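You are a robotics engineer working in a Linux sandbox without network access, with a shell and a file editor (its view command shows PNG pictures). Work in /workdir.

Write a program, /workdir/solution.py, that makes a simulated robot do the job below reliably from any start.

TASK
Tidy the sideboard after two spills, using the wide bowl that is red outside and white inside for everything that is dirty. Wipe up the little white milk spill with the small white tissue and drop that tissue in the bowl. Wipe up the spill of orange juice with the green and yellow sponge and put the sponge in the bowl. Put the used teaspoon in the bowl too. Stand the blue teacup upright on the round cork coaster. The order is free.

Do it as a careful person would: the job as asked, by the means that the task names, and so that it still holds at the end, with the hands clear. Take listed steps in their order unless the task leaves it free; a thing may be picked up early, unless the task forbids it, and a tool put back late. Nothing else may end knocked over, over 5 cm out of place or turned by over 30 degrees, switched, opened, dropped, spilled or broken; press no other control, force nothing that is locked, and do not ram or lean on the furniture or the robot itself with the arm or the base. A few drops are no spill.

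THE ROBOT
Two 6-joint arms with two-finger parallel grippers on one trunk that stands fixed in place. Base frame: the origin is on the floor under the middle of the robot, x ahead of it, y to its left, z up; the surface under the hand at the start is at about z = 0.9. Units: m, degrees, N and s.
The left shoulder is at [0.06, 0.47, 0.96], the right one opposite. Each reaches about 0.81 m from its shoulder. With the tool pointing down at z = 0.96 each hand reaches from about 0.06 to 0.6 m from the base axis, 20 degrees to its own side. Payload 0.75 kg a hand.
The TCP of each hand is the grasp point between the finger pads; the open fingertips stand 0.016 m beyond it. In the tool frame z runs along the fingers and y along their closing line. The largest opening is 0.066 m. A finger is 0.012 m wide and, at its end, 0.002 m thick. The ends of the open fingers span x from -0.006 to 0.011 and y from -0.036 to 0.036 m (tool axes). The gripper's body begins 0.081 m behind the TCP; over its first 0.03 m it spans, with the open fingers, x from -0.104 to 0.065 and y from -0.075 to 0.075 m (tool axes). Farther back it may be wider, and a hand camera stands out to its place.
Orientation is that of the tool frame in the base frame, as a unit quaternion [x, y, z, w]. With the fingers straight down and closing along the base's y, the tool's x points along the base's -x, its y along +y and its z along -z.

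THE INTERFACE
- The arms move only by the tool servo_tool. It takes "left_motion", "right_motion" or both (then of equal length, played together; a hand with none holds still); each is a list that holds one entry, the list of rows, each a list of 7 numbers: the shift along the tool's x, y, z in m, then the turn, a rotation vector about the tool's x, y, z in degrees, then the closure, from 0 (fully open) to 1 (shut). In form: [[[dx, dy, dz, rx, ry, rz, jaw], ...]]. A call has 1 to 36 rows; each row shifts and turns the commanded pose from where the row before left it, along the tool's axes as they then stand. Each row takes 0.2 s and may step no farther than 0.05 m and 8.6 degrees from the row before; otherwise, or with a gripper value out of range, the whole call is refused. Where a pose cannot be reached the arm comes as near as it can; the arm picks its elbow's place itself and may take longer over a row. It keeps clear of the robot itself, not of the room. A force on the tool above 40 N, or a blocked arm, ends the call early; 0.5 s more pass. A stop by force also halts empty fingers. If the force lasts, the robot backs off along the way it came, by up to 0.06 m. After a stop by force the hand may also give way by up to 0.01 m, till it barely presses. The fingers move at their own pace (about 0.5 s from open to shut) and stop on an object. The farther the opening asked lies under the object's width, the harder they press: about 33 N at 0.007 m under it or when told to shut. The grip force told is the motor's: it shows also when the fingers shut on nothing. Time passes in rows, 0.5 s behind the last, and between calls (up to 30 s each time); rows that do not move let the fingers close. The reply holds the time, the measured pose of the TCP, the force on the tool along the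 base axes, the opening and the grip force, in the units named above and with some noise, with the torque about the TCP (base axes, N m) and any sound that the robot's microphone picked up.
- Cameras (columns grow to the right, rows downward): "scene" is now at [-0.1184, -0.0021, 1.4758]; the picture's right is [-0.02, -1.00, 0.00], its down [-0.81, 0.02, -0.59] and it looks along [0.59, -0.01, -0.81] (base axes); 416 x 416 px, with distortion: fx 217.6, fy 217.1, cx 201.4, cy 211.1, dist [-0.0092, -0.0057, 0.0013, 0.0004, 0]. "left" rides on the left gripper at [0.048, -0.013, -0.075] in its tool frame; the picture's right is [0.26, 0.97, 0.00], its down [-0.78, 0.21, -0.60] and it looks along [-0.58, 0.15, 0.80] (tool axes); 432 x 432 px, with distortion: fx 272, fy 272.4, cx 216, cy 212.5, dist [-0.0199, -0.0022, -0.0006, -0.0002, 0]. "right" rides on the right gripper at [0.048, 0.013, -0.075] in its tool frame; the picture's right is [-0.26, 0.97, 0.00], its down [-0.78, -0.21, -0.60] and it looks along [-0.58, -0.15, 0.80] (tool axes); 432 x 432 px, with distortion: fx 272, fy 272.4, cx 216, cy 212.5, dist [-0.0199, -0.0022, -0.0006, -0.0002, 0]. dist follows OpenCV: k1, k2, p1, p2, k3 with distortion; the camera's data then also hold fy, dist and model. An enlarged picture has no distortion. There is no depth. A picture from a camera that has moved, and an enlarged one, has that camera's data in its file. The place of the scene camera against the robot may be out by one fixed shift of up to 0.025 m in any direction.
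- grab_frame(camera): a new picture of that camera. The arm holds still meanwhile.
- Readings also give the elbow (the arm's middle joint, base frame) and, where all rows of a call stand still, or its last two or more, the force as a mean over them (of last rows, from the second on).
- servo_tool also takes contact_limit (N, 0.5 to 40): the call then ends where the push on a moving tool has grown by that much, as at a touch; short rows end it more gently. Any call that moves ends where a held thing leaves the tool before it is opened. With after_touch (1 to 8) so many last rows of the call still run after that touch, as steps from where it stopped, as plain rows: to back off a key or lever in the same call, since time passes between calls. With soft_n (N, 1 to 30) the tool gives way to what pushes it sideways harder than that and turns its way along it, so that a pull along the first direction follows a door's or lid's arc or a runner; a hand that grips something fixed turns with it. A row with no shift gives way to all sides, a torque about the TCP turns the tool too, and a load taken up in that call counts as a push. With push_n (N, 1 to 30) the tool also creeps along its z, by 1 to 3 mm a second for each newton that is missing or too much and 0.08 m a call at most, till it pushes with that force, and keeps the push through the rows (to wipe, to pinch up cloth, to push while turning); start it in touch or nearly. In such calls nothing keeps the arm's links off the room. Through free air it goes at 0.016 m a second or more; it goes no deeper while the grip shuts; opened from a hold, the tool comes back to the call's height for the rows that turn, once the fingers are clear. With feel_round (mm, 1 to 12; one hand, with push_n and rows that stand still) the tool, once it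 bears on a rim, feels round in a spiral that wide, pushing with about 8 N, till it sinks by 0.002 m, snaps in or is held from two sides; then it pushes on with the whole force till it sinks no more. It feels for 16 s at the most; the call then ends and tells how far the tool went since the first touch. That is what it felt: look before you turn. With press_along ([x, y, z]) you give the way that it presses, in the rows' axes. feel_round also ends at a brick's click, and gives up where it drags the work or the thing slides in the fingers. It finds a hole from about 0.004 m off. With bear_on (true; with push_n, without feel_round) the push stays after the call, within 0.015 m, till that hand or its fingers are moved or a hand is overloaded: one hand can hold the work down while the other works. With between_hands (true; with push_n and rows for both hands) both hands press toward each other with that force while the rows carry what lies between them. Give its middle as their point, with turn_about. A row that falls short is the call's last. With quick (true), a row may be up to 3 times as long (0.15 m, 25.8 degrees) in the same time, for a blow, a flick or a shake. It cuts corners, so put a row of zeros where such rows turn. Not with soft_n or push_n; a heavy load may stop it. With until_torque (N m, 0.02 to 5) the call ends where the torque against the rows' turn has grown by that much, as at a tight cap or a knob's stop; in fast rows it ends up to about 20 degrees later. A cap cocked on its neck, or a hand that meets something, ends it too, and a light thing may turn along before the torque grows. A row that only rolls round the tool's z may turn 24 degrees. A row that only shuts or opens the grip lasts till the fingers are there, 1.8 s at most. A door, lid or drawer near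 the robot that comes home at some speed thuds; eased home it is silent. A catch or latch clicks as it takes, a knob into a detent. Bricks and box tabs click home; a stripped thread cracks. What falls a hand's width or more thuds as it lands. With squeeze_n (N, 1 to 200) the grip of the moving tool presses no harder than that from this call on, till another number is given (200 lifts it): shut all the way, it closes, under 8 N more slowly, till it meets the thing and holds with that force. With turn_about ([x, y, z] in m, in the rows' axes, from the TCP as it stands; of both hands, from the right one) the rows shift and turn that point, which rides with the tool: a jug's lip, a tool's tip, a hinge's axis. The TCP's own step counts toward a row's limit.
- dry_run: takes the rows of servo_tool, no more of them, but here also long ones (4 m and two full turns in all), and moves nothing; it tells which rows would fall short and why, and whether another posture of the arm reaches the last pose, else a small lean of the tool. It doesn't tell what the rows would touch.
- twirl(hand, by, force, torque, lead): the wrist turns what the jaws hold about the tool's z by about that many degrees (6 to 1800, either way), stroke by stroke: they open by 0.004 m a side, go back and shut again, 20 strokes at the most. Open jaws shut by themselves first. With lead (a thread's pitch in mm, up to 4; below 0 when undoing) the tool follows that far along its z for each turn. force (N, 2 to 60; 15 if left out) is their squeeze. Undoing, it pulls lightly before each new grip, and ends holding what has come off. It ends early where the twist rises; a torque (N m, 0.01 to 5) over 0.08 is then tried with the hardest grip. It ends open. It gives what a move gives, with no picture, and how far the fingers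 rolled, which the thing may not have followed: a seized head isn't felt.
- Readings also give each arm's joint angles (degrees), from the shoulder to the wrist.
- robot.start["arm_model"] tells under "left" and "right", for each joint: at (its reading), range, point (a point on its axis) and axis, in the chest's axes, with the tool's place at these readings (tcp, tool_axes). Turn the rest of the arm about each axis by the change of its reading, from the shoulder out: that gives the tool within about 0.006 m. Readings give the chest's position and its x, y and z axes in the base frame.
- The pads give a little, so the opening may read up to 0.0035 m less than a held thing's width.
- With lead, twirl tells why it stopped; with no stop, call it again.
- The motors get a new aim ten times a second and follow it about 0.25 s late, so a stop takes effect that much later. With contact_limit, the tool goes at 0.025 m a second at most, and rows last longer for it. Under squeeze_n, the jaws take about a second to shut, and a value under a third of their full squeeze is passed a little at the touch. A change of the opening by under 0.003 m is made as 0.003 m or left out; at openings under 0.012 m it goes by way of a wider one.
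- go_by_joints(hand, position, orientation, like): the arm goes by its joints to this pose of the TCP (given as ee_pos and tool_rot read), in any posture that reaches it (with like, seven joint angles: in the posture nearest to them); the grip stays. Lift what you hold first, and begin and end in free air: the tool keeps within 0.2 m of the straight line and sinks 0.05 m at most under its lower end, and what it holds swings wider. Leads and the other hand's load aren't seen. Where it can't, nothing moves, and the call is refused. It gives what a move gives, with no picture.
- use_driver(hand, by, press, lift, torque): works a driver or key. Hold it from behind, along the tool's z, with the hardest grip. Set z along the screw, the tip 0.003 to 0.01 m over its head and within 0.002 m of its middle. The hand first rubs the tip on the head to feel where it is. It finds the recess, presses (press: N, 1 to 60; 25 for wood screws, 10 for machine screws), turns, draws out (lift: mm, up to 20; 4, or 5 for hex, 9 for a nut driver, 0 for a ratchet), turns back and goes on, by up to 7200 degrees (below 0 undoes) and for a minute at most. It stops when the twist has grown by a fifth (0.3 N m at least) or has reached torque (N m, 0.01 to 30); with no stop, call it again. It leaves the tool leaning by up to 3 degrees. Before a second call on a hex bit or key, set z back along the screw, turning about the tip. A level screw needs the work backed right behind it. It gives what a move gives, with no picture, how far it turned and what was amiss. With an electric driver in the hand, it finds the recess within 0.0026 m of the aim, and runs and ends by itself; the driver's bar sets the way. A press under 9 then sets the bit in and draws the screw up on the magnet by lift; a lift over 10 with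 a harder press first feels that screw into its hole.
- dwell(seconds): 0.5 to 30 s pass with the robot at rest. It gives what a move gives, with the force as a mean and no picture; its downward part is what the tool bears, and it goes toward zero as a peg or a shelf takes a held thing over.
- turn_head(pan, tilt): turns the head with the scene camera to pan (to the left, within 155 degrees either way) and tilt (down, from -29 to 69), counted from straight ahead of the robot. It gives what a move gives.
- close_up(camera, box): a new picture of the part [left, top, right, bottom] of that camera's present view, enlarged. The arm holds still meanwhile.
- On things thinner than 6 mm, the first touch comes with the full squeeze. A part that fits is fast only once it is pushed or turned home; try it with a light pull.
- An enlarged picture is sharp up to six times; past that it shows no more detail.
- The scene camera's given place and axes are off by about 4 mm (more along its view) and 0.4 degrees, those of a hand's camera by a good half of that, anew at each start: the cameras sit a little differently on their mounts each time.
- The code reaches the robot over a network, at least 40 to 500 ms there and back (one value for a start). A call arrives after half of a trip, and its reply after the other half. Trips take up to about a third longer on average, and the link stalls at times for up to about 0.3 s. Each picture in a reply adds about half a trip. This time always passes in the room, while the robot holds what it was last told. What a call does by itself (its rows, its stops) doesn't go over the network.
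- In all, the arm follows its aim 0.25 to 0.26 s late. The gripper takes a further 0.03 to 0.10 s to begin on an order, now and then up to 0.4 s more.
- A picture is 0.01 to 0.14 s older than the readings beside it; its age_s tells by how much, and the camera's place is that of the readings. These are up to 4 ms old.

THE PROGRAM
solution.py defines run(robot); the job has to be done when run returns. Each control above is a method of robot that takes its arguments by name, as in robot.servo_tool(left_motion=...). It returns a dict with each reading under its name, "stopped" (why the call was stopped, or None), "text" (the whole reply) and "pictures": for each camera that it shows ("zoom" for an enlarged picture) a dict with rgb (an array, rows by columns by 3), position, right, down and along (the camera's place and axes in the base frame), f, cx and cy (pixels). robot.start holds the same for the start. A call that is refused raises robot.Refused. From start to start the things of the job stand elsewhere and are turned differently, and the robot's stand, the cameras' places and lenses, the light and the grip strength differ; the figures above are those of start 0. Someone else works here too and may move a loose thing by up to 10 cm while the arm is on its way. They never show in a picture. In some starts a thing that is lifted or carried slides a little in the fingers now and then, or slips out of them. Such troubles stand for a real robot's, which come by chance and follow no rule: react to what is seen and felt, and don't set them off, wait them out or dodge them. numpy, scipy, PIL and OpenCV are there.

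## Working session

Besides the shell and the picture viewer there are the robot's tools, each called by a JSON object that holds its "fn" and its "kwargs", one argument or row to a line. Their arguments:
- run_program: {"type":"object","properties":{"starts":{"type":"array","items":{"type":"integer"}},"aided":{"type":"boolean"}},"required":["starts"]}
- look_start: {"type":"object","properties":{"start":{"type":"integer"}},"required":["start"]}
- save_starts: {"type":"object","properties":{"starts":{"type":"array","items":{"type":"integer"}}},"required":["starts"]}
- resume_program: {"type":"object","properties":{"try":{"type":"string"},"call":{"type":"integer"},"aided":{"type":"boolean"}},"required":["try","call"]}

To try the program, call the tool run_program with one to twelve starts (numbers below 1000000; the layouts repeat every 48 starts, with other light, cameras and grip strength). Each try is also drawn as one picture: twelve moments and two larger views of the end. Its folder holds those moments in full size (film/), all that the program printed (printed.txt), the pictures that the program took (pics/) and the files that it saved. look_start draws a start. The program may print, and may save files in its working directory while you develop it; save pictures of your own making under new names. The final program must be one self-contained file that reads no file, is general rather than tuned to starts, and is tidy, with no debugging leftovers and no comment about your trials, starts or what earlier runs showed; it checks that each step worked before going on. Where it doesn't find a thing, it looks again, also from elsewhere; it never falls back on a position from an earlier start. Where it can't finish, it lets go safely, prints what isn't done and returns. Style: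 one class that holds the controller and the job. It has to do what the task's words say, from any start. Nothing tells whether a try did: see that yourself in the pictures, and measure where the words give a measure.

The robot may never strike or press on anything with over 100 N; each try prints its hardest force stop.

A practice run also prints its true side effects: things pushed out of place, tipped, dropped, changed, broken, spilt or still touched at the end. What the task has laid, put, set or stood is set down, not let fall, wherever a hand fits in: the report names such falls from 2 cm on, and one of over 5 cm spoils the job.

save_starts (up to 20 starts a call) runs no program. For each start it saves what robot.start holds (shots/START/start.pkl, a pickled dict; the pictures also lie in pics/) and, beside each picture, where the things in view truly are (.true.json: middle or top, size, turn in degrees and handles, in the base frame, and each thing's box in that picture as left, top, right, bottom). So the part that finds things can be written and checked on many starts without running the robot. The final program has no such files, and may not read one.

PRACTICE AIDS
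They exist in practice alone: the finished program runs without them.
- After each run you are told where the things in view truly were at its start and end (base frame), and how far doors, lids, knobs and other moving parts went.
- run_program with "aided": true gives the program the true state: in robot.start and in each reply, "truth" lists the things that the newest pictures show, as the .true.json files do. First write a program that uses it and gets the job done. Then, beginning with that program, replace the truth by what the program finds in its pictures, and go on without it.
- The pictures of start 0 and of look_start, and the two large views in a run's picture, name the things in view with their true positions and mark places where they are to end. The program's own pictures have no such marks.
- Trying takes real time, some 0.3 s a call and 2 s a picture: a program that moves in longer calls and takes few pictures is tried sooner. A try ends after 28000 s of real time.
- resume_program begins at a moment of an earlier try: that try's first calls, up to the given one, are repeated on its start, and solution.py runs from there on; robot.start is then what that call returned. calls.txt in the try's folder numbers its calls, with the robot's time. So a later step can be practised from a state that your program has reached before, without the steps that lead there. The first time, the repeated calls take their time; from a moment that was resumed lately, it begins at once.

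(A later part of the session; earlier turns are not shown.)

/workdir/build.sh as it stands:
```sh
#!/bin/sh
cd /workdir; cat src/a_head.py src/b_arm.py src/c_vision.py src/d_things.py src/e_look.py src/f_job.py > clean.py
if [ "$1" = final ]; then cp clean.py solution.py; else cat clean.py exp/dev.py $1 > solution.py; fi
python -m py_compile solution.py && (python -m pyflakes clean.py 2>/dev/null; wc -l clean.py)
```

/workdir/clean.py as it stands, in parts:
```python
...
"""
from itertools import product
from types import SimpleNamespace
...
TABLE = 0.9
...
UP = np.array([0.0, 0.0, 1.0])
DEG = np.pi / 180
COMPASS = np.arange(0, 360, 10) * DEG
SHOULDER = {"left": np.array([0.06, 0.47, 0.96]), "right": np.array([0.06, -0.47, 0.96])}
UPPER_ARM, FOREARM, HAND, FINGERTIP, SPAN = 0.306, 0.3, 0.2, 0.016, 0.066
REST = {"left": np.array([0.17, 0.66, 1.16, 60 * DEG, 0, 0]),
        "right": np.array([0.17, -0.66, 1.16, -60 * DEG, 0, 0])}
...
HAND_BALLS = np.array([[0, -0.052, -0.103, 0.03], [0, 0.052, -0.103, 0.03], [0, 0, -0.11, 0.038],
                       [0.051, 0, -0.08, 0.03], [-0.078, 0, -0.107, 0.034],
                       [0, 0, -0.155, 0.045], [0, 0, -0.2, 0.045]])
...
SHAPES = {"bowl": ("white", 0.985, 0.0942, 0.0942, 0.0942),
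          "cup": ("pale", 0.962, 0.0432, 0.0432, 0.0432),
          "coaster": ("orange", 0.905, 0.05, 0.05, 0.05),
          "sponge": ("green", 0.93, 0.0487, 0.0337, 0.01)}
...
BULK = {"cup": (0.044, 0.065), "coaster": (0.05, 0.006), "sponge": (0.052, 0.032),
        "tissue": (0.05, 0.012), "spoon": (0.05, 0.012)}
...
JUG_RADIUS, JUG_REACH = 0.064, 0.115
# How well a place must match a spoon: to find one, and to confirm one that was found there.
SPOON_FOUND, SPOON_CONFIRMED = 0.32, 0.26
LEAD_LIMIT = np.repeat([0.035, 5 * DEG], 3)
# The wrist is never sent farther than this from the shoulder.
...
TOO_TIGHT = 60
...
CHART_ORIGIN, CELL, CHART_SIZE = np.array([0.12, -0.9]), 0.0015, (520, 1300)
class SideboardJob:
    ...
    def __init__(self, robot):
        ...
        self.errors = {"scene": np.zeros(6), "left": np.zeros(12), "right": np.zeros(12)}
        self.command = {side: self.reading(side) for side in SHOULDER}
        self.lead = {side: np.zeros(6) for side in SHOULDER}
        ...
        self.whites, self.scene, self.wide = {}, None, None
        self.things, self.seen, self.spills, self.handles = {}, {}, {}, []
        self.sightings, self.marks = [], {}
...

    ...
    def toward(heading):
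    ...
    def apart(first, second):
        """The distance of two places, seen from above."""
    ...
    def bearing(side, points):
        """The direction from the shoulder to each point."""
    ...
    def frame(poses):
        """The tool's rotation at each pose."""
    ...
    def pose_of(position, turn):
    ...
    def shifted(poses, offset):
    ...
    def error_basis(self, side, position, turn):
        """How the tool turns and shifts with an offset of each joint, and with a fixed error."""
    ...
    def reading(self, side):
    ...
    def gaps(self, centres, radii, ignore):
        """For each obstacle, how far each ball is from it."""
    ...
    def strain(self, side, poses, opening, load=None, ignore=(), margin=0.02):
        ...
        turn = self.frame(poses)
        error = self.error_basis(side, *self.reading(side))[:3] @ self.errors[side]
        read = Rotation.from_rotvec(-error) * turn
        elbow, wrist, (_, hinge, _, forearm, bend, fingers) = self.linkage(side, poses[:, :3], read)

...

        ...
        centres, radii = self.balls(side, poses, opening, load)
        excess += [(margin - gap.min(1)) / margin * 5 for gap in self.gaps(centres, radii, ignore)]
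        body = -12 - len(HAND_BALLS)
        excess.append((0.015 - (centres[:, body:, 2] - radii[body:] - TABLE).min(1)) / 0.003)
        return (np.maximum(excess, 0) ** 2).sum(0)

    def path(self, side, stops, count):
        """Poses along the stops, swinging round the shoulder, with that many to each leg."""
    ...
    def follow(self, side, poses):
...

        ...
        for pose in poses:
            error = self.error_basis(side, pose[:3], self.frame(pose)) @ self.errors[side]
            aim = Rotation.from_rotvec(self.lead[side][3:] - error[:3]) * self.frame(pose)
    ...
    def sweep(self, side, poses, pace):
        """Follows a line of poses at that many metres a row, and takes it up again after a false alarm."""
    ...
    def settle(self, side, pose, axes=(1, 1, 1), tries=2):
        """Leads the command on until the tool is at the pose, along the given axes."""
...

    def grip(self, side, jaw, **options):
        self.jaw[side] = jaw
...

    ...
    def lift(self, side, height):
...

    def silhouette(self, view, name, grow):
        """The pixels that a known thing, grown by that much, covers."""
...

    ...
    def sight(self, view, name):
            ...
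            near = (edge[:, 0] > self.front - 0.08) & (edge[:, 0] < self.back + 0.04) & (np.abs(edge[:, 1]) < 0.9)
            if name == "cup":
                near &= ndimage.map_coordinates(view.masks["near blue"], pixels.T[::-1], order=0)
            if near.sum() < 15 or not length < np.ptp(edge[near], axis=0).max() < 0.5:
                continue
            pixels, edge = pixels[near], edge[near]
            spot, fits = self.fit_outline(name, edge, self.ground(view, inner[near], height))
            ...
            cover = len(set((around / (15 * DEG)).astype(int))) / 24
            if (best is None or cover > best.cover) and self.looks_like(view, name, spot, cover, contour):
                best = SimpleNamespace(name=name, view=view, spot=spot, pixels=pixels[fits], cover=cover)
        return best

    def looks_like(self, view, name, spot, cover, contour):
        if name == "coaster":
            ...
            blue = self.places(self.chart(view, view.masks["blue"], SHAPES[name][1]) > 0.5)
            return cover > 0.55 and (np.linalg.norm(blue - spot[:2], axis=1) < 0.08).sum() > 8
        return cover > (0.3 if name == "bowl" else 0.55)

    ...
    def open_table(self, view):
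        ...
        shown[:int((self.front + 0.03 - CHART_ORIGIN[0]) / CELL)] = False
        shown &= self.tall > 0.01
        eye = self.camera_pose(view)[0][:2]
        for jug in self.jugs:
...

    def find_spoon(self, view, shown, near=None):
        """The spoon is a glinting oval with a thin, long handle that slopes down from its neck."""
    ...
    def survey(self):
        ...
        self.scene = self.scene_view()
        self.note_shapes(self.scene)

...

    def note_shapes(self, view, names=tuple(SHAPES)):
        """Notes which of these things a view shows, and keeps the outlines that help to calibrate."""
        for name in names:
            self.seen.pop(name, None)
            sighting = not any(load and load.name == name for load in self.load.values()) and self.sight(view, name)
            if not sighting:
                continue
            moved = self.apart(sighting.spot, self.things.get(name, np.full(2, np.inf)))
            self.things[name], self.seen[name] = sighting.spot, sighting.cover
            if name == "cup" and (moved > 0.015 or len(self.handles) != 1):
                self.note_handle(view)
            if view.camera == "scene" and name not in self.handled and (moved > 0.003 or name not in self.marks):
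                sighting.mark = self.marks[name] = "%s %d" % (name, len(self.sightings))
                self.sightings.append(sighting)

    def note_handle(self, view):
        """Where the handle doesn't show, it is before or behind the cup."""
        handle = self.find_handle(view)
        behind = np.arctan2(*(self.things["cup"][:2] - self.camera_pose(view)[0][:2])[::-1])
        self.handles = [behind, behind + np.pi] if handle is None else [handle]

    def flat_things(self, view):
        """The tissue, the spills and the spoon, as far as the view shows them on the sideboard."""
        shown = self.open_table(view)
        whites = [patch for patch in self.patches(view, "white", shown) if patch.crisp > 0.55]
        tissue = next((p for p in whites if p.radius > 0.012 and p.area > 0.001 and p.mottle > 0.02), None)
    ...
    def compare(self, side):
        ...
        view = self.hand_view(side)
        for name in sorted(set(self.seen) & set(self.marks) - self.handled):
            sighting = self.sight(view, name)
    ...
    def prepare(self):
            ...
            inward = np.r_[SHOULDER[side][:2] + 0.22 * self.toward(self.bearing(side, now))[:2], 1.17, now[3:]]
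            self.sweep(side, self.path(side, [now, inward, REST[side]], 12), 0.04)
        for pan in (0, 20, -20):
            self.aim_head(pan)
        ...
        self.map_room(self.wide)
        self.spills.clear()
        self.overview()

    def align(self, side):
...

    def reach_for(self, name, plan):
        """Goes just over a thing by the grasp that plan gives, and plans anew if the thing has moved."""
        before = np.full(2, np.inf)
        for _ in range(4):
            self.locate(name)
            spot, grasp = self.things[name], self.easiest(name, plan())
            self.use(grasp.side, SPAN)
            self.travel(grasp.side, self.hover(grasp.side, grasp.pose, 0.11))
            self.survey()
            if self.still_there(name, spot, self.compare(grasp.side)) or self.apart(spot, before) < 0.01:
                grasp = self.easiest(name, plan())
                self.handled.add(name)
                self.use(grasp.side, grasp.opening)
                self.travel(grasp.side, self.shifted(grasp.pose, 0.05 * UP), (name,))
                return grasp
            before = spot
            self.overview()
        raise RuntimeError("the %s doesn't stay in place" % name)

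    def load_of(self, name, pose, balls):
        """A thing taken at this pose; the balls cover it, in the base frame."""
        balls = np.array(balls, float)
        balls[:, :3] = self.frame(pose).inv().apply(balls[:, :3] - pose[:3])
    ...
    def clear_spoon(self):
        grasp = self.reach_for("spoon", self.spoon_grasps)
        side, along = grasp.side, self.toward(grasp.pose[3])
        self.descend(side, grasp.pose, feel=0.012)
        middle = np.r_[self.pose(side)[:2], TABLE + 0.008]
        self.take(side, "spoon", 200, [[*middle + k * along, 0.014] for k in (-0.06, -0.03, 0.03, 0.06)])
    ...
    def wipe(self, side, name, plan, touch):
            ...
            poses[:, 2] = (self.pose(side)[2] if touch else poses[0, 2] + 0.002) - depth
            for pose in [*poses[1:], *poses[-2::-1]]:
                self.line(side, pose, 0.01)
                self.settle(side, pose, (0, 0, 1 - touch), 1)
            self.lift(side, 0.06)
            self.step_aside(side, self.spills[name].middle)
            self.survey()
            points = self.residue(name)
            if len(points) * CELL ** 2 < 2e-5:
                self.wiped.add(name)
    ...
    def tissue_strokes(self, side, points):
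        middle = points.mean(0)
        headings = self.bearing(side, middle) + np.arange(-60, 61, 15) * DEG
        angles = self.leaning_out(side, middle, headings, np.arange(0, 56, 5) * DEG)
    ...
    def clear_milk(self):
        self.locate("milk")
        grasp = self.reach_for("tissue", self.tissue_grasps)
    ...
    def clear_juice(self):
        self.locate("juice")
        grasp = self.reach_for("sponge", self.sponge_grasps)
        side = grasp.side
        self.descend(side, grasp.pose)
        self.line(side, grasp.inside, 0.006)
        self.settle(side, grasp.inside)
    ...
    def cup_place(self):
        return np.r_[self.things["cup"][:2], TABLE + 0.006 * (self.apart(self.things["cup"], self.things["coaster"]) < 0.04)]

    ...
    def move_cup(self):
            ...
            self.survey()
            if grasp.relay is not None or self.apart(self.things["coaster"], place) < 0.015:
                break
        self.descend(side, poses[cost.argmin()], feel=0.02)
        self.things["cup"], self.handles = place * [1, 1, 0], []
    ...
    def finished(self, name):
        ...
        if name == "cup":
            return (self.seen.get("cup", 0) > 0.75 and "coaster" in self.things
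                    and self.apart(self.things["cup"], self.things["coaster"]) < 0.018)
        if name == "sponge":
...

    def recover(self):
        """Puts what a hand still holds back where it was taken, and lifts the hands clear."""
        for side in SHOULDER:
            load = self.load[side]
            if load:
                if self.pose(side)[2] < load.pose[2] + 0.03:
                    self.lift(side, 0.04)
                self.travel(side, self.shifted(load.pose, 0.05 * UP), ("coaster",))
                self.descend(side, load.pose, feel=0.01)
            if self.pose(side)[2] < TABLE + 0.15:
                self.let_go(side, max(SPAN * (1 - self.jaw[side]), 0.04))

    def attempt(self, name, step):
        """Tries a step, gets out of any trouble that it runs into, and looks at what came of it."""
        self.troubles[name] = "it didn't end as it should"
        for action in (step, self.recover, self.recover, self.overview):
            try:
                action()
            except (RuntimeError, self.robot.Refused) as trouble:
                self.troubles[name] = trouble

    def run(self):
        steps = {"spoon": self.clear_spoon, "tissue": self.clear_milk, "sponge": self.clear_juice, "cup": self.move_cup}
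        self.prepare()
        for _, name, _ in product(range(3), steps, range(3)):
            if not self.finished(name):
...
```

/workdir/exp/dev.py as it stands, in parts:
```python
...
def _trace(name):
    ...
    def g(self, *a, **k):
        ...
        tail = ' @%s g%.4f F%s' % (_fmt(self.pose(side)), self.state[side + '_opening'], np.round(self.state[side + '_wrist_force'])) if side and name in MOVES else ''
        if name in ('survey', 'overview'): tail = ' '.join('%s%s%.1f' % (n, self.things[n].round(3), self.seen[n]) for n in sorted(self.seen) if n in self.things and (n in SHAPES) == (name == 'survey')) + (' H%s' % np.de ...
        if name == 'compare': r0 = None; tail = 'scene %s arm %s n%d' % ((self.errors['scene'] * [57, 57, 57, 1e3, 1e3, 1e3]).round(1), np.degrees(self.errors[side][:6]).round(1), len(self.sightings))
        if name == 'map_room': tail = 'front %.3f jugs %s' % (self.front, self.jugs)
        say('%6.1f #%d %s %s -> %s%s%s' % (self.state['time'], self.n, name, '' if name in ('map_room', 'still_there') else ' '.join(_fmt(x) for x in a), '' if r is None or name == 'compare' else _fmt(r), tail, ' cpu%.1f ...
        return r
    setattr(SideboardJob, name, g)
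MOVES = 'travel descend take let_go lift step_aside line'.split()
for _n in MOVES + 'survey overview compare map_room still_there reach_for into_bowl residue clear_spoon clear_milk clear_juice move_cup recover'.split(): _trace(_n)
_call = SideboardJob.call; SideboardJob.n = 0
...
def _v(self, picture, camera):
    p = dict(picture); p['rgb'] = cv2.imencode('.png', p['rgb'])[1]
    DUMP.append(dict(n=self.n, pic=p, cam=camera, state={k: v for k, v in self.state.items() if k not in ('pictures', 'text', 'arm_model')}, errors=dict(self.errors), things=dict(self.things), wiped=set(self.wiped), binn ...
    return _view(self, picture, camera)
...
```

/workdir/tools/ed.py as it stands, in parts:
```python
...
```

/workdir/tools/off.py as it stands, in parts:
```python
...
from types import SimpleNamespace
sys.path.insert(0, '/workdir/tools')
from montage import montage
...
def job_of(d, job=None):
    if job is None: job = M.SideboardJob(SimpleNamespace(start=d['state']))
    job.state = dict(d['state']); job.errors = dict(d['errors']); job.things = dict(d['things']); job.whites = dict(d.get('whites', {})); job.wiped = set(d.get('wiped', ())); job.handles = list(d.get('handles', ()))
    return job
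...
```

```bash
cd /workdir && cp -r src /tmp/src_v3 && cat > /tmp/e.py <<'E'
import sys; sys.path.insert(0,'/workdir/tools')
from ed import *
# --- level
sub('a_head','''        self.command = {side''','''        self.level = {side: 0.0 for side in SHOULDER}
        self.command = {side''')
sub('a_head','''# How well a place must match a spoon: to find one, and to confirm one that was found there.
SPOON_FOUND, SPOON_CONFIRMED = 0.32, 0.26
''','''# How well a place must match a spoon.
SPOON_MATCH = 0.32
''')
sub('a_head','from itertools import product','from contextlib import suppress\nfrom itertools import product')
method('b_arm','pose','''
    def error(self, side, position, turn):
        """How the true tool is turned and shifted there, by the calibration and by the last touch of the top."""
        return self.error_basis(side, position, turn) @ self.errors[side] + np.r_[np.zeros(5), self.level[side]]

    def pose(self, side):
        """Where the tool truly is."""
        position, turn = self.reading(side)
        error = self.error(side, position, turn)
        return self.pose_of(position + error[3:], Rotation.from_rotvec(error[:3]) * turn)
''')
sub('b_arm','''        error = self.error_basis(side, *self.reading(side))[:3] @ self.errors[side]
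        read = Rotation.from_rotvec(-error) * turn''','''        read = Rotation.from_rotvec(-self.error(side, *self.reading(side))[:3]) * turn''')
sub('b_arm','''error = self.error_basis(side, pose[:3], self.frame(pose)) @ self.errors[side]''','''error = self.error(side, pose[:3], self.frame(pose))''')
sub('b_arm','''        excess += [(margin - gap.min(1)) / margin * 5 for gap in self.gaps(centres, radii, ignore)]
        body = -12 - len(HAND_BALLS)
''','''        body = -12 - len(HAND_BALLS)
        for gap in self.gaps(centres, radii, ignore):
            excess += [(margin - gap.min(1)) / margin * 5, (0.008 - gap[:, body:].min(1)) / 0.0015]
''')
sub('b_arm','''    def grip(self''','''    def touch(self, side, pose):
        """Sets the fingertips on the top, which they should meet at this pose, and learns their height from it."""
        self.descend(side, pose, feel=0.014)
        error = pose[2] + 0.001 - self.pose(side)[2]
        if error + self.level[side] < -0.016:
            raise RuntimeError("the %s hand came down on something" % side)
        self.level[side] = np.clip(self.level[side] + error, -0.012, 0.012)

    def grip(self''')
# --- cup outline
sub('c_vision','''            if name == "cup":
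                near &= ndimage.map_coordinates(view.masks["near blue"], pixels.T[::-1], order=0)
''','')
sub('c_vision','''            if near.sum() < 15 or not length < np.ptp(edge[near], axis=0).max() < 0.5:
                continue
''','''            if near.sum() < 15 or not length < np.ptp(edge[near], axis=0).max() < 0.5:
                continue
''')
sub('c_vision','''self.looks_like(view, name, spot, cover, contour):
''','''self.looks_like(view, name, spot, cover, contour, pixels[fits]):
''')
sub('c_vision','def looks_like(self, view, name, spot, cover, contour):','def looks_like(self, view, name, spot, cover, contour, pixels):')
sub('c_vision','''            return cover > 0.55 and (np''','''            edged = ndimage.map_coordinates(view.masks["near blue"], pixels.T[::-1], order=0)
            return cover > 0.55 and edged.mean() > 0.35 and (np''')
# --- spoon
sub('d_things','''        shown &= self.tall > 0.01
''','''        shown &= (self.tall > 0.01) & (np.abs(CHART_ORIGIN[1] + CELL * np.arange(CHART_SIZE[1])) < 0.7)
''')
method('d_things','find_spoon','''
    def steel_charts(self, view, shown):
        """Where the view shows glinting ovals, and thin streaks that differ from the top."""
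        rgb = cv2.GaussianBlur(self.chart(view, view.rgb, TABLE + 0.008), (0, 0), 0.7)
        shown = ndimage.binary_erosion(shown, iterations=2)
        rgb = rgb[tuple(ndimage.distance_transform_edt(~shown, return_distances=False, return_indices=True))]
        ground, beside = (np.float32(cv2.medianBlur(np.uint8(np.clip(rgb, 0, 255)), size)) for size in (31, 15))
        glint = np.maximum(rgb - ground, 0)[..., 2] + 0.7 * np.maximum(ground - rgb, 0)[..., 0]
        glint = np.minimum(glint / (0.35 * ground.mean(2) + 12), 1) * shown
        ovals = cv2.GaussianBlur(glint, (0, 0), 6) - 1.3 * cv2.GaussianBlur(glint, (0, 0), 20)
        streaks = np.minimum(2 * np.abs(np.log((rgb + 10) / (beside + 10))).max(2), 1) * shown
        return ovals, cv2.GaussianBlur(streaks, (0, 0), 1)

    def find_spoon(self, view, shown):
        """The spoon is a glinting oval with a thin, long handle that slopes down from its neck."""
        ovals, streaks = self.steel_charts(view, shown)
        peaks = (ovals == cv2.dilate(ovals, np.ones((15, 15)))) & (ovals > 0.1)
        heads = self.places(peaks)[np.argsort(-ovals[peaks])][:12]
        heads = (heads[:, None] + np.array(list(product(np.arange(-3, 4) * 0.003, repeat=2)))).reshape(-1, 2)
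        angles = np.arange(0, 2 * np.pi, 2 * DEG)
        along = self.toward(angles)[:, :2]
        eye = self.camera_pose(view)[0]
        slant = ((heads - eye[:2]) / (eye[2] - TABLE))[:, None, None] * np.linspace(0.004, -0.006, 20)[:, None]
        line = heads[:, None, None] + along[:, None] * np.linspace(0.03, 0.11, 20)[:, None] + slant
        aside = (along[:, ::-1] * [-0.012, 0.012])[:, None]
        flanks = np.maximum(self.sample(streaks, line + aside), self.sample(streaks, line - aside))
        ridge = np.minimum(self.sample(streaks, line) - flanks, 0.5).mean(2)
        scores = np.sqrt(np.maximum(ridge, 0) * np.maximum(self.sample(ovals, heads), 0)[:, None])
        if scores.max(initial=0) < SPOON_MATCH:
            return None
        head, angle = np.unravel_index(scores.argmax(), scores.shape)
        return SimpleNamespace(middle=heads[head] + 0.048 * along[angle], yaw=angles[angle] - np.pi)
''')
method('c_vision','silhouette','''
    def outline(self, name, grow):
        """Points round the top of a known thing, grown by that much."""
        _, top, length, width, corner = SHAPES[name]
        x, y, yaw = self.things[name]
        ring = self.circle([0, 0], corner + grow, 0)[:, :2]
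        ring += np.sign(ring) * [length - corner, width - corner]
        return ring @ [self.toward(yaw), self.toward(yaw + np.pi / 2)] + [x, y, top]

    def silhouette(self, view, name, grow):
        """The pixels that a known thing, grown by that much, covers."""
        covered = np.zeros(view.rgb.shape[:2], np.uint8)
        if name in self.things:
            ring, foot = self.outline(name, grow), {"bowl": 0.45, "cup": 0.75}.get(name, 1)
            points = np.r_[ring, (ring - ring.mean(0)) * foot + [*self.things[name][:2], TABLE]]
            place, axes = self.camera_pose(view)
            points = points[(points - place) @ axes[:, 2] > 0.02]
            if len(points):
                cv2.fillConvexPoly(covered, cv2.convexHull(self.project(view, points).astype(np.int32)), 1)
        return covered > 0
''')
method('e_look','note_shapes','''
    def note_shapes(self, view, names=tuple(SHAPES)):
        """Notes which of these things a view shows, and keeps the outlines that help to calibrate."""
        for name in names:
            self.seen.discard(name)
            sighting = not any(load and load.name == name for load in self.load.values()) and self.sight(view, name)
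            if not sighting:
                continue
            self.seen.add(name)
            if name == "cup" and self.on_coaster(sighting.spot):
                eye = self.camera_pose(view)[0]
                sighting.spot[:2] += (eye[:2] - sighting.spot[:2]) * BULK["coaster"][1] / (eye[2] - SHAPES[name][1])
            moved = self.apart(sighting.spot, self.things.get(name, NOWHERE))
            if sighting.cover < 0.6 and moved < (0.03 if name == "coaster" else 0.01):
                continue
            self.things[name] = sighting.spot
            if name == "cup" and (moved > 0.015 or len(self.handles) != 1):
                self.note_handle(view)
            if view.camera == "scene" and name not in self.handled and (moved > 0.003 or name not in self.marks):
                sighting.mark = self.marks[name] = "%s %d" % (name, len(self.sightings))
                self.sightings.append(sighting)

    def on_coaster(self, place, within=0.045):
        return self.apart(place, self.things.get("coaster", NOWHERE)) < within
''')
sub('a_head','DEG = np.pi / 180','NOWHERE = np.full(3, np.inf)\nDEG = np.pi / 180')
sub('a_head','self.things, self.seen, self.spills, self.handles = {}, {}, {}, []','self.things, self.seen, self.spills, self.handles = {}, set(), {}, []')
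sub('e_look','''            self.seen.pop(name, None)
            if thing and name in BULK:
                self.things[name], self.seen[name] = np.r_[thing.middle, thing.yaw if name == "spoon" else 0], 1.0
''','''            self.seen.discard(name)
            if thing and name in BULK:
                self.things[name] = np.r_[thing.middle, thing.yaw if name == "spoon" else 0]
                self.seen.add(name)
''')
sub('e_look','sorted(set(self.seen) & set(self.marks) - self.handled)','sorted(self.seen & set(self.marks) - self.handled)')
method('e_look','still_there','''
    def in_place(self, name, view):
        """Whether a view agrees that the thing is where it was noted, as far as it shows that place."""
        return self.agreement(name, view) > 0.75

    def agreement(self, name, view):
        spot = self.things[name]
        if name == "spoon":
            points = np.r_[spot[:2], TABLE + 0.008] + np.linspace(-0.05, 0.05, 24)[:, None] * self.toward(spot[2])
            signs = cv2.dilate(self.steel_charts(view, self.open_table(view))[1], np.ones((9, 9))) > 0.3
        else:
            points = self.outline(name, -0.008) if name in SHAPES else self.circle(spot, 0.025, TABLE)
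            signs = self.chart(view, view.masks[SHAPES[name][0] if name in SHAPES else "white"], points[0, 2]) > 0.5
        shown = self.chart(view, ~view.hidden & (view.rgb.max(2) > 0), points[0, 2]) > 0.99
        points = points[self.sample(ndimage.binary_erosion(shown, iterations=3), points)]
        self.dbg = len(points)
        return self.sample(signs, points).mean() if len(points) >= 8 else 1.0
''')
method('e_look','locate','''
    def locate(self, *names):
        """Looks with the hand cameras for those things or spills that the head camera doesn't show."""
        places = [(self.back - 0.13, y) for y in (0.0, 0.15, -0.15, 0.3, -0.3)]
        places += [(self.front + 0.12, y) for y in (0.3, -0.3)]
        for name, place in product(names, [*places, None]):
            if name in (self.things if name in ("bowl", "coaster") else self.seen | set(self.spills)):
                continue
            if place is None:
                raise RuntimeError("the %s was not found" % name)
            side = "left" if place[1] >= 0 else "right"
            if self.look_at(side, place, self.bearing(side, place), 0.34):
                (self.note_shapes if name in SHAPES else self.note_flat)(self.hand_view(side), [name])
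''')
method('f_job','reach_for','''
    def reach_for(self, name, plan):
        """Goes just over a thing by the grasp that plan gives, and plans anew if the thing has moved."""
        before = NOWHERE
        for _ in range(4):
            self.locate(name)
            grasp = self.easiest(name, plan())
            self.use(grasp.side, SPAN)
            self.travel(grasp.side, self.hover(grasp.side, grasp.pose, 0.11))
            self.survey()
            self.note_shapes(self.compare(grasp.side), {name} & set(SHAPES))
            grasp = self.easiest(name, plan())
            self.handled.add(name)
            self.use(grasp.side, grasp.opening)
            self.travel(grasp.side, self.shifted(grasp.pose, 0.05 * UP), (name,))
            if self.in_place(name, self.hand_view(grasp.side)) or self.apart(self.things[name], before) < 0.01:
                return grasp
            before = self.things[name]
            self.lift(grasp.side, 0.06)
            self.overview()
        raise RuntimeError("the %s doesn't stay in place" % name)
''')
method('f_job','into_bowl','''
    def bowl_moved(self, side):
        """Looks at the bowl again, and tells how far it is from where it was."""
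        before = self.things["bowl"]
        self.survey()
        if "bowl" not in self.seen:
            self.note_shapes(self.hand_view(side), ["bowl"])
        return self.apart(self.things["bowl"], before)

    def into_bowl(self, side, plan, height, opening):
        """Carries the load to the pose in the bowl that plan gives, wherever the bowl is by then."""
        for _ in range(4):
            pose, cost = plan()
            if cost > TOO_TIGHT:
                raise RuntimeError("the bowl is out of reach")
            self.travel(side, self.hover(side, pose, height))
            if self.bowl_moved(side) < 0.008:
                self.line(side, self.shifted(pose, 0.5 * height * UP))
                self.descend(side, pose)
                if self.bowl_moved(side) < 0.02:
                    self.let_go(side, opening, 0.025)
                    return
                self.lift(side, height)
        raise RuntimeError("the bowl doesn't stay in place")
''')
sub('f_job','''        grasp = self.reach_for("spoon", self.spoon_grasps)
        side, along = grasp.side, self.toward(grasp.pose[3])
        self.descend(side, grasp.pose, feel=0.012)
''','''        self.locate("bowl")
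        grasp = self.reach_for("spoon", self.spoon_grasps)
        side, along = grasp.side, self.toward(grasp.pose[3])
        self.touch(side, grasp.pose)
''')
sub('f_job','''            for pose in [*poses[1:], *poses[-2::-1]]:
                self.line(side, pose, 0.01)
                self.settle(side, pose, (0, 0, 1 - touch), 1)
''','''            try:
                for pose in [*poses[1:], *poses[-2::-1]]:
                    self.line(side, pose, 0.01)
                    self.settle(side, pose, (0, 0, 1 - touch), 1)
            except RuntimeError:
                if not self.load[side]:
                    raise
''')
sub('f_job','headings = self.bearing(side, middle) + np.arange(-60, 61, 15) * DEG','headings = self.bearing(side, middle) + np.arange(-105, 106, 15) * DEG')
sub('f_job','''        self.locate("milk")''','''        self.locate("bowl", "milk")''')
sub('f_job','''        self.locate("juice")''','''        self.locate("bowl", "juice")''')
sub('f_job','''        self.descend(side, grasp.pose, feel=0.012)
        self.line(side, self.shifted(self.pose(side), -0.012 * UP))''','''        self.touch(side, grasp.pose)
        self.line(side, self.shifted(self.pose(side), -0.012 * UP))''')
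sub('f_job','''        self.descend(side, grasp.pose)
        self.line(side, grasp.inside, 0.006)''','''        self.touch(side, self.shifted(grasp.pose, -0.005 * UP))
        self.line(side, self.shifted(grasp.pose, 0.03 * UP))
        self.descend(side, grasp.pose)
        self.line(side, grasp.inside, 0.006)''')
sub('f_job','''TABLE + 0.006 * (self.apart(self.things["cup"], self.things["coaster"]) < 0.04)]''','''TABLE + 0.006 * self.on_coaster(self.things["cup"])]''')
sub('f_job','''            if grasp.relay is not None or self.apart(self.things["coaster"], place) < 0.015:
                break
''','''            if grasp.relay is not None or self.on_coaster(place, 0.008):
                break
            self.step_aside(side, self.things["coaster"][:2])
            self.survey()
''')
sub('f_job','''            return (self.seen.get("cup", 0) > 0.75 and "coaster" in self.things
                    and self.apart(self.things["cup"], self.things["coaster"]) < 0.018)''','''            return name in self.seen and self.on_coaster(self.things[name], 0.015)''')
method('f_job','recover','''
    def recover(self):
        """Sets down what a hand still holds, where it was taken if it gets there, and lifts the hands clear."""
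        for side in SHOULDER:
            load = self.load[side]
            if load:
                with suppress(RuntimeError):
                    self.lift(side, 0.04)
                    self.travel(side, self.shifted(load.pose, 0.05 * UP), ("coaster",))
            if self.load[side]:
                self.descend(side, self.shifted(self.pose(side), (load.pose[2] - self.pose(side)[2]) * UP), feel=0.01)
            if self.pose(side)[2] < TABLE + 0.13:
                self.let_go(side, max(SPAN * (1 - self.jaw[side]), 0.04))
''')
method('f_job','attempt','''
    def attempt(self, name, step):
        """Tries a step, gets out of any trouble that it runs into, and looks at what came of it."""
        self.troubles[name] = "it didn't end as it should"
        for actions in ([step, self.recover, self.recover], [self.overview, self.recover]):
            for action in actions:
                try:
                    action()
                    break
                except (RuntimeError, self.robot.Refused) as trouble:
                    self.troubles[name] = trouble
''')
sub('f_job','''        self.prepare()
''','''        self.attempt("survey", self.prepare)
''')
sub('e_look','''        self.spills.clear()
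        self.overview()
''','''        self.spills.clear()
''')
sub('/workdir/exp/dev.py',"'%s%s%.1f' % (n, self.things[n].round(3), self.seen[n])","'%s%s' % (n, self.things[n][:3 if n in ('spoon', 'sponge') else 2].round(3))")
sub('/workdir/exp/dev.py',"MOVES = 'travel descend","MOVES = 'touch travel descend")
sub('/workdir/exp/dev.py',"map_room still_there reach_for","map_room agreement reach_for")
sub('/workdir/exp/dev.py',"        if name == 'map_room':","        if name == 'touch': tail += ' level %.4f' % self.level[side]\n        if name == 'agreement': tail = ' %s n%d' % (a[0], self.dbg)\n        if name == 'map_room':")
sub('/workdir/exp/dev.py',"('map_room', 'still_there')","('map_room', 'agreement')")
sub('/workdir/exp/dev.py',"whites=dict(self.whites))","whites=dict(self.whites), level=dict(self.level))")
sub('/workdir/tools/off.py',"job.handles = list(d.get('handles', ()))","job.handles = list(d.get('handles', ())); job.level = dict(d.get('level', dict(left=0., right=0.)))")
E
python /tmp/e.py && ./build.sh && (python exp/plan.py spoon,tissue,sponge,cup "range(0,40,2)" > /tmp/p0.txt & python exp/plan.py spoon,tissue,sponge,cup "range(1,40,2)" > /tmp/p1.txt; wait; sort -n /tmp/p0.txt /tmp/p1.txt | cut -c1-200)
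```

```text
1384 clean.py
 0 | spoon L[0 8] h-86 r0 l-10 o42 | tis R[0 1 3] h1 r0 l0 wipe r13 l21 | spg L[1 0 0] h-98 r0 l0 e1 put r0 l-15 z0.975 | cup R[12 16] h-44 r8 l50 5s
 1 | spoon L[0 0] h138 r0 l-10 o42 | tis R[ 0  6 13] h1 r0 l15 wipe r-23 l34 | spg L[0 1 0] h-107 r0 l0 e1 put r0 l-15 z0.975 | cup R[ 0  0  7  7 22] h-2 r-8 l0 relay[ 0.36 -0.08] 5s
 2 | spoon L[0 0] h52 r0 l-10 o42 | tis R[0 3 8] h-2 r0 l5 wipe r16 l26 | spg L[0 0 0] h-100 r0 l0 e1 put r0 l-15 z0.975 | cup R[ 0  0  4  7 22] h-2 r-8 l0 relay[ 0.31 -0.08] 5s
 3 | spoon L[0 0] h-69 r0 l-10 o42 | tis R[0 2 1] h-2 r0 l5 wipe r0 l35 | spg L[0 0 0] h-6 r0 l0 e1 put r0 l-15 z0.975 | cup R[ 0  0  6  4 22] h-2 r-8 l0 relay[ 0.31 -0.08] 6s
 4 | spoon L[0 0] h8 r0 l-10 o42 | tis R[0 8 3] h-2 r0 l5 wipe r-10 l34 | spg L[2 0 0] h-104 r0 l0 e1 put r0 l-15 z0.975 | cup R[ 0  0  2  5 22] h6 r8 l0 relay[ 0.31 -0.04] 6s
 5 | spoon L[ 6 12] h-86 r0 l30 o45 | tis R[0 0 0] h2 r0 l0 wipe r0 l10 | spg L[ 2 13  0] h-81 r0 l0 e1 put r30 l-30 z0.983 | cup R[7 9] h-14 r-8 l40 3s
 6 | spoon L[0 0] h-12 r0 l10 o42 | tis R[ 2 25 22] h-24 r0 l30 wipe r-15 l43 | spg L[0 0 0] h-123 r0 l0 e1 put r0 l-15 z0.975 | cup L[10  7] h21 r-8 l40 4s
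 7 | spoon L[0 0] h-51 r0 l-10 o42 | tis R[ 0  6 13] h1 r0 l15 wipe r-23 l34 | spg L[0 1 0] h-105 r0 l0 e1 put r0 l-15 z0.975 | cup R[ 0  0  5  8 22] h8 r8 l0 relay[ 0.36 -0.08] 5s
 8 | spoon L[0 0] h-81 r0 l10 o42 | tis R[0 3 8] h-2 r0 l5 wipe r16 l26 | spg L[0 0 0] h-107 r0 l0 e1 put r0 l-15 z0.975 | cup R[ 0  0  7  8 22] h5 r8 l0 relay[ 0.35 -0.08] 5s
 9 | spoon L[0 2] h13 r0 l0 o42 | tis R[0 3 7] h-2 r0 l5 wipe r19 l30 | spg L[0 0 0] h-104 r0 l0 e1 put r0 l-15 z0.975 | cup R[ 0  0  7  9 22] h-2 r-8 l0 relay[ 0.31 -0.08] 5s
10 | spoon L[1 2] h7 r0 l0 o42 | tis R[0 3 9] h-2 r0 l5 wipe r10 l34 | spg L[0 0 0] h-105 r0 l0 e1 put r0 l-15 z0.975 | cup R[ 0  0  4  4 22] h-9 r-8 l0 relay[ 0.31 -0.08] 6s
11 | spoon L[0 0] h138 r0 l-10 o42 | tis R[0 3 8] h-2 r0 l5 wipe r16 l26 | spg L[4 0 0] h-2 r0 l10 e1 put r0 l-5 z0.976 | cup L[7 7] h-17 r8 l40 3s
12 | spoon L[1 2] h-76 r0 l10 o45 | tis R[0 1 2] h1 r0 l0 wipe r0 l30 | spg L[0 2 0] h-100 r0 l0 e1 put r15 l-15 z0.977 | cup L[11  8] h-16 r8 l40 3s
13 | spoon L[2 3] h-28 r0 l40 o42 | tis R[0 1 1] h6 r0 l0 wipe r0 l25 | spg L[4 4 0] h12 r0 l10 e1 put r15 l-20 z0.977 | cup R[ 0  0 18  7 22] h7 r8 l0 relay[ 0.31 -0.16] 5s
14 | spoon L[0 0] h-83 r0 l10 o42 | tis R[0 3 8] h-2 r0 l5 wipe r16 l26 | spg L[0 0 0] h-14 r0 l0 e1 put r0 l-15 z0.975 | cup R[ 0  0  7  8 22] h10 r8 l0 relay[ 0.35 -0.08] 5s
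15 | spoon L[0 0] h-31 r0 l-10 o42 | tis R[0 2 5] h-2 r0 l5 wipe r8 l29 | spg L[1 0 0] h-104 r0 l0 e1 put r0 l-15 z0.975 | cup L[4 4] h-17 r8 l30 3s
16 | spoon L[0 8] h139 r0 l-10 o42 | tis R[0 3 8] h-2 r0 l5 wipe r16 l26 | spg L[0 0 0] h-99 r0 l0 e1 put r0 l-15 z0.975 | cup R[ 0  0  4  5 22] h-5 r-8 l0 relay[ 0.31 -0.08] 5s
17 | spoon L[1 0] h-14 r0 l-10 o45 | tis R[ 1 10 10] h-21 r0 l15 wipe r-12 l38 | spg L[2 0 0] h-111 r0 l0 e1 put r0 l-15 z0.975 | cup R[ 0  0  2  3 22] h-8 r-8 l0 relay[ 0.31 -0.04] 5s
18 | spoon L[0 0] h-105 r0 l-10 o42 | tis R[0 2 5] h-2 r0 l5 wipe r10 l34 | spg L[0 0 0] h-103 r0 l0 e1 put r0 l-15 z0.975 | cup R[ 0  0  6  5 22] h8 r8 l0 relay[ 0.31 -0.08] 6s
19 | spoon L[0 2] h38 r0 l0 o42 | tis R[0 1 3] h1 r0 l0 wipe r7 l24 | spg L[0 0 0] h-7 r0 l0 e1 put r0 l-15 z0.975 | cup L[11 11] h-25 r8 l50 5s
20 | spoon L[0 0] h129 r0 l-10 o42 | tis R[0 3 8] h-2 r0 l5 wipe r16 l26 | spg L[3 0 0] h-97 r0 l0 e1 put r0 l-15 z0.975 | cup R[ 0  0  4  4 22] h8 r8 l0 relay[ 0.31 -0.08] 5s
21 | spoon L[6 2] h82 r0 l40 o48 | tis R[0 2 9] h5 r0 l5 wipe r0 l40 | spg L[0 4 0] h-10 r0 l0 e1 put r0 l-30 z0.980 | cup R[ 0  0 11 16 22] h3 r8 l0 relay[ 0.36 -0.12] 5s
22 | spoon L[36 35] h-38 r12 l30 o55 | tis R[0 0 1] h2 r0 l10 wipe r8 l13 | spg L[16 18  1] h-84 r0 l40 e1 put r30 l25 z0.979 | cup R[4 6] h13 r8 l30 4s
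23 | spoon L[0 2] h-29 r0 l0 o42 | tis R[0 1 1] h1 r0 l0 wipe r0 l25 | spg L[0 0 0] h-1 r0 l0 e1 put r0 l-15 z0.975 | cup R[ 0  0 10  7 22] h11 r8 l0 relay[ 0.31 -0.12] 5s
24 | spoon L[0 0] h-11 r0 l-10 o42 | tis R[0 3 8] h-2 r0 l5 wipe r16 l26 | spg L[0 0 0] h-13 r0 l0 e1 put r0 l-15 z0.975 | cup R[ 0  0  4  5 22] h8 r8 l0 relay[ 0.31 -0.08] 5s
25 | spoon L[1 0] h128 r0 l-10 o42 | tis R[ 1 22 22] h6 r0 l25 wipe r-15 l43 | spg L[3 0 0] h-118 r0 l0 e1 put r0 l-15 z0.975 | cup L[4 4] h2 r8 l30 3s
26 | spoon L[0 1] h-120 r0 l-20 o42 | tis R[0 1 2] h1 r0 l0 wipe r0 l30 | spg L[1 2 0] h-97 r0 l0 e1 put r15 l-15 z0.977 | cup R[ 0  0  7  7 22] h8 r8 l0 relay[ 0.31 -0.12] 5s
27 | spoon L[0 2] h25 r0 l0 o42 | tis R[0 1 1] h6 r0 l0 wipe r0 l25 | spg L[0 4 0] h-104 r0 l0 e1 put r0 l-30 z0.980 | cup R[ 0  0 18  7 22] h-12 r-8 l0 relay[ 0.31 -0.16] 5s
28 | spoon L[20  3] h-42 r0 l40 o58 | tis R[0 1 1] h6 r0 l0 wipe r0 l25 | spg L[0 4 0] h-92 r0 l0 e1 put r0 l-30 z0.980 | cup R[ 0  0 15 12 22] h-13 r-8 l0 relay[ 0.31 -0.16] 5s
29 | spoon L[0 1] h-142 r0 l-10 o42 | tis R[0 1 2] h1 r0 l0 wipe r0 l30 | spg L[0 2 0] h-92 r0 l0 e1 put r15 l-15 z0.977 | cup R[ 0  0  7 13 22] h-10 r-8 l0 relay[ 0.31 -0.12] 5s
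30 | spoon L[0 0] h38 r0 l20 o42 | tis R[0 3 8] h-2 r0 l5 wipe r16 l26 | spg L[4 0 0] h-100 r0 l10 e1 put r0 l-5 z0.976 | cup R[ 0  0  8  7 22] h-6 r-8 l0 relay[ 0.31 -0.12] 5s
31 | spoon L[1 0] h-17 r0 l30 o42 | tis R[ 1 25 22] h6 r0 l25 wipe r-15 l43 | spg L[0 0 0] h-119 r0 l0 e1 put r0 l-15 z0.975 | cup L[4 4] h15 r-8 l30 3s
32 | spoon L[20  2] h-48 r0 l40 o58 | tis R[0 3 8] h1 r0 l15 wipe r12 l38 | spg L[1 0 0] h-14 r0 l0 e1 put r0 l-15 z0.975 | cup R[ 0  0  7 14 22] h7 r8 l0 relay[ 0.36 -0.08] 5s
33 | spoon L[0 1] h-109 r0 l-10 o42 | tis R[0 1 2] h1 r0 l0 wipe r0 l30 | spg L[0 2 0] h-96 r0 l0 e1 put r15 l-15 z0.977 | cup R[ 0  0  7  7 22] h3 r8 l0 relay[ 0.31 -0.12] 5s
34 | spoon L[2 3] h-22 r0 l40 o42 | tis R[0 1 1] h6 r0 l0 wipe r0 l25 | spg L[0 4 0] h-89 r0 l0 e1 put r0 l-30 z0.980 | cup R[8 9] h71 r8 l40 3s
35 | spoon L[0 0] h-76 r0 l-10 o42 | tis R[0 3 5] h-2 r0 l5 wipe r8 l29 | spg L[0 0 0] h-103 r0 l0 e1 put r0 l-15 z0.975 | cup R[ 0  0  4  4 22] h-7 r-8 l0 relay[ 0.31 -0.08] 5s
36 | spoon L[ 2 26] h22 r0 l40 o42 | tis R[0 0 1] h2 r0 l5 wipe r4 l14 | spg L[ 4 22  0] h10 r0 l10 e1 put r-30 l-35 z0.987 | cup R[8 7] h33 r-8 l40 3s
37 | spoon L[0 0] h-152 r0 l-10 o42 | tis L[ 6  0 20] h68 r0 l40 wipe r-7 l24 | spg L[0 0 0] h-116 r0 l0 e1 put r0 l-15 z0.975 | cup L[8 7] h-22 r8 l40 3s
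38 | spoon L[0 2] h-49 r0 l0 o42 | tis R[0 1 3] h6 r0 l0 wipe r13 l21 | spg L[1 4 0] h-91 r0 l0 e1 put r0 l-30 z0.980 | cup R[ 0  0 18  7 22] h-3 r-8 l0 relay[ 0.31 -0.16] 5s
39 | spoon L[0 0] h45 r0 l-10 o42 | tis R[0 3 8] h-2 r0 l5 wipe r16 l26 | spg L[0 0 0] h-100 r0 l0 e1 put r0 l-15 z0.975 | cup R[ 0  0  4  4 22] h-9 r-8 l0 relay[ 0.31 -0.08] 5s
```

```bash
cd /workdir && cat > exp/t11.py <<'E'
"""cup finder over all stored views"""
import sys,os; sys.path.insert(0,'/workdir/tools')
from off import *
for r in sys.argv[1:]:
    D=load(r); job=None; res={'ok':0,'miss':[],'false':[]}; covers=[]; lastc=None; errs=[]
    for d in D:
        T=truth(d)
        job=job_of(d,job)
        if 'room' in d: job.front=d['room'][0]; job.back=job.front+.45
        if d['cam']=='scene' and 'dist' in d['pic']: continue
        if 'cup' in d['load'].values(): continue
        v=view_of(job,d); s=job.sight(v,'cup'); c=true_spot(T,'cup') if T else None
        if s is None:
            if c is not None and d['cam']=='scene': res['miss'].append(d['n'])
        elif c is None or job.apart(s.spot,c)>0.03: res['false'].append((d['n'],d['cam'][0],s.spot[:2].round(2),round(s.cover,2)))
        else: res['ok']+=1; covers.append(s.cover)
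    print(r,res,np.round(covers[-4:],2),flush=True)
E
(python exp/t11.py 020_start50 020_start53 016_start0 016_start22 > /tmp/a0.txt & python exp/t11.py 020_start54 020_start70 016_start25 016_start5 > /tmp/a1.txt; wait; cat /tmp/a0.txt /tmp/a1.txt | cut -c1-600)
```

```text
020_start50 {'ok': 50, 'miss': [263, 411], 'false': []} [1.   0.75 0.96 1.  ]
020_start53 {'ok': 30, 'miss': [61, 232, 242], 'false': []} [1.   0.83 0.75 1.  ]
016_start0 {'ok': 46, 'miss': [], 'false': []} [1. 1. 1. 1.]
016_start22 {'ok': 33, 'miss': [253, 256, 259, 298, 301, 304, 343, 346, 349, 388, 393, 398, 403, 406, 409, 448, 451, 454, 457, 496, 499, 502], 'false': []} [1. 1. 1. 1.]
020_start54 {'ok': 88, 'miss': [], 'false': []} [0.92 0.58 1.   1.  ]
020_start70 {'ok': 33, 'miss': [], 'false': []} [1. 1. 1. 1.]
016_start25 {'ok': 46, 'miss': [247, 284, 313, 355, 358, 397, 403, 449, 456, 464, 468, 475, 481, 488, 497, 501, 519, 549, 579, 609, 614, 636, 641], 'false': [(623, 's', array([0.35, 0.25]), 0.67), (626, 's', array([0.35, 0.25]), 0.62), (629, 's', array([0.35, 0.25]), 0.67), (632, 's', array([0.35, 0.25]), 0.62), (645, 's', array([0.35, 0.25]), 0.67), (684, 's', array([0.35, 0.25]), 0.62), (687, 's', array([0.35, 0.25]), 0.67), (690, 's', array([0.35, 0.25]), 0.67), (693, 's', array([0.35, 0.25]), 0.62), (732, 's', array([0.35, 0.25]), 0.67), (735, 's', array([0.35, 0.25]), 0.67), (738, 's', ar
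016_start5 {'ok': 67, 'miss': [61], 'false': []} [1.   1.   0.96 1.  ]
```

```bash
cd /workdir && cat > /tmp/a.py <<'E'
import sys; sys.path.insert(0,'/workdir/tools')
from off import *
ims=[]
for r,n in [('016_start25',284),('016_start25',623),('016_start22',253)]:
    D=load(r); d=[d for d in D if d['n']==n][0]; job=job_of(d); v=view_of(job,d); im=bgr(v.rgb)
    print(im.shape, true_spot(truth(d),'cup'), truth(d)['teacup']['centre'])
    ims.append(im[:, im.shape[1]//6:im.shape[1]*5//6])
cv2.imwrite('/tmp/v.png',np.vstack([cv2.resize(i,None,fx=0.9,fy=0.9) for i in ims]))
E
python /tmp/a.py
```

```text
(416, 1248, 3) [0.618 0.236 1.623] [0.617, 0.249, 0.937]
(416, 1248, 3) [ 0.315  0.214 -0.192] [0.328, 0.212, 0.972]
(416, 1248, 3) [ 0.387 -0.105  0.89 ] [0.395, -0.095, 0.986]
```

View /tmp/v.png

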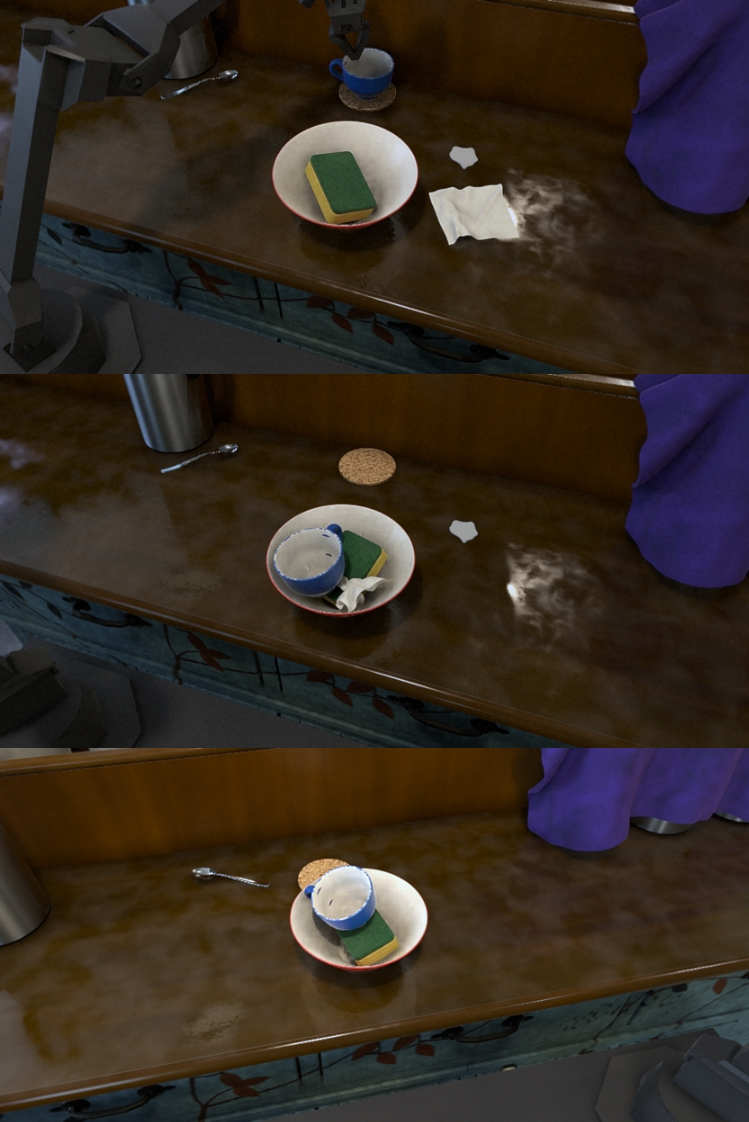

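```bash
cd /workdir && python - <<'E'
import sys; sys.path.insert(0,'/workdir/tools')
from ed import *
sub('e_look','''            self.sweep(side, self.path(side, [now, inward, REST[side]], 12), 0.04)
''','''            with suppress(RuntimeError):
                self.sweep(side, self.path(side, [now, inward, REST[side]], 12), 0.04)
''')
E
./build.sh; cat > exp/t12.py <<'E'
"""agreement on hand views near a thing: true place against shifted places"""
import sys,os; sys.path.insert(0,'/workdir/tools')
from off import *
rng=np.random.default_rng(0)
for r in sys.argv[1:]:
    D=load(r); job=None; out=[]
    for d in D:
        job=job_of(d,job)
        if d['cam']=='scene':
            if 'dist' in d['pic']: job.map_room(view_of(job,d))
            continue
        p=job.pose(d['cam'])
        for n in ('spoon','tissue','sponge','cup'):
            if n in job.things and job.apart(p,job.things[n])<0.075 and p[2]<float(os.environ.get('Z',1.07)) and not any(d['load'].values()):
                v=view_of(job,d); s=job.things[n]; a=job.agreement(n,v); k=job.dbg; neg=[]
                for i in range(4):
                    t=rng.uniform(0,6.28); job.things[n]=s+[(.02+.015*i)*np.cos(t),(.02+.015*i)*np.sin(t),0]; neg.append(job.agreement(n,v))
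                job.things[n]=s; out.append('%s#%d %.2f n%d neg %s'%(n,d['n'],a,k,' '.join('%.1f'%x for x in neg)))
    print(r,' | '.join(out[:7]),flush=True)
E
(python exp/t12.py 020_start50 020_start53 > /tmp/a0.txt & python exp/t12.py 020_start54 020_start70 > /tmp/a1.txt; wait; cat /tmp/a0.txt /tmp/a1.txt | cut -c1-600)
```

```text
1385 clean.py
020_start50 spoon#73 1.00 n24 neg 1.0 0.0 0.9 0.1 | tissue#110 1.00 n24 neg 1.0 0.7 0.8 0.3 | sponge#170 1.00 n18 neg 0.6 0.4 0.5 0.0 | cup#228 1.00 n20 neg 0.5 0.5 0.3 1.0 | cup#265 1.00 n14 neg 0.4 0.6 1.0 1.0 | cup#302 0.85 n13 neg 0.2 0.3 0.2 0.1 | cup#340 0.79 n24 neg 0.4 0.6 0.3 0.3
020_start53 spoon#73 1.00 n11 neg 0.8 0.0 0.0 1.0 | tissue#108 0.96 n24 neg 0.9 0.6 0.5 0.4 | sponge#169 1.00 n18 neg 0.3 0.7 0.4 0.6 | cup#234 1.00 n10 neg 0.6 0.2 0.2 1.0 | cup#244 1.00 n10 neg 0.5 1.0 0.2 0.2
020_start54 spoon#73 1.00 n20 neg 0.6 0.2 0.3 0.3 | spoon#97 1.00 n19 neg 0.7 0.9 0.0 0.5 | tissue#132 1.00 n19 neg 1.0 0.7 0.5 0.4 | sponge#191 1.00 n17 neg 0.0 0.3 0.3 0.0 | sponge#238 1.00 n18 neg 0.3 0.3 0.2 0.3 | sponge#260 1.00 n22 neg 0.7 0.4 0.3 0.4 | cup#281 1.00 n13 neg 0.8 1.0 0.4 0.3
020_start70 spoon#73 1.00 n10 neg 1.0 1.0 0.8 0.3 | spoon#83 1.00 n10 neg 1.0 1.0 0.2 1.0 | spoon#110 1.00 n10 neg 1.0 1.0 0.9 0.4 | spoon#120 1.00 n10 neg 1.0 0.8 1.0 0.2 | tissue#157 1.00 n24 neg 1.0 0.7 1.0 0.6 | sponge#219 1.00 n24 neg 0.3 0.2 0.3 0.4 | cup#273 1.00 n11 neg 0.5 1.0 1.0 0.2
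```

```bash
cd /workdir && sed -i 's/return self.agreement(name, view) > 0.75/return self.agreement(name, view) > 0.7/' src/e_look.py && ./build.sh
```

```text
1385 clean.py
```

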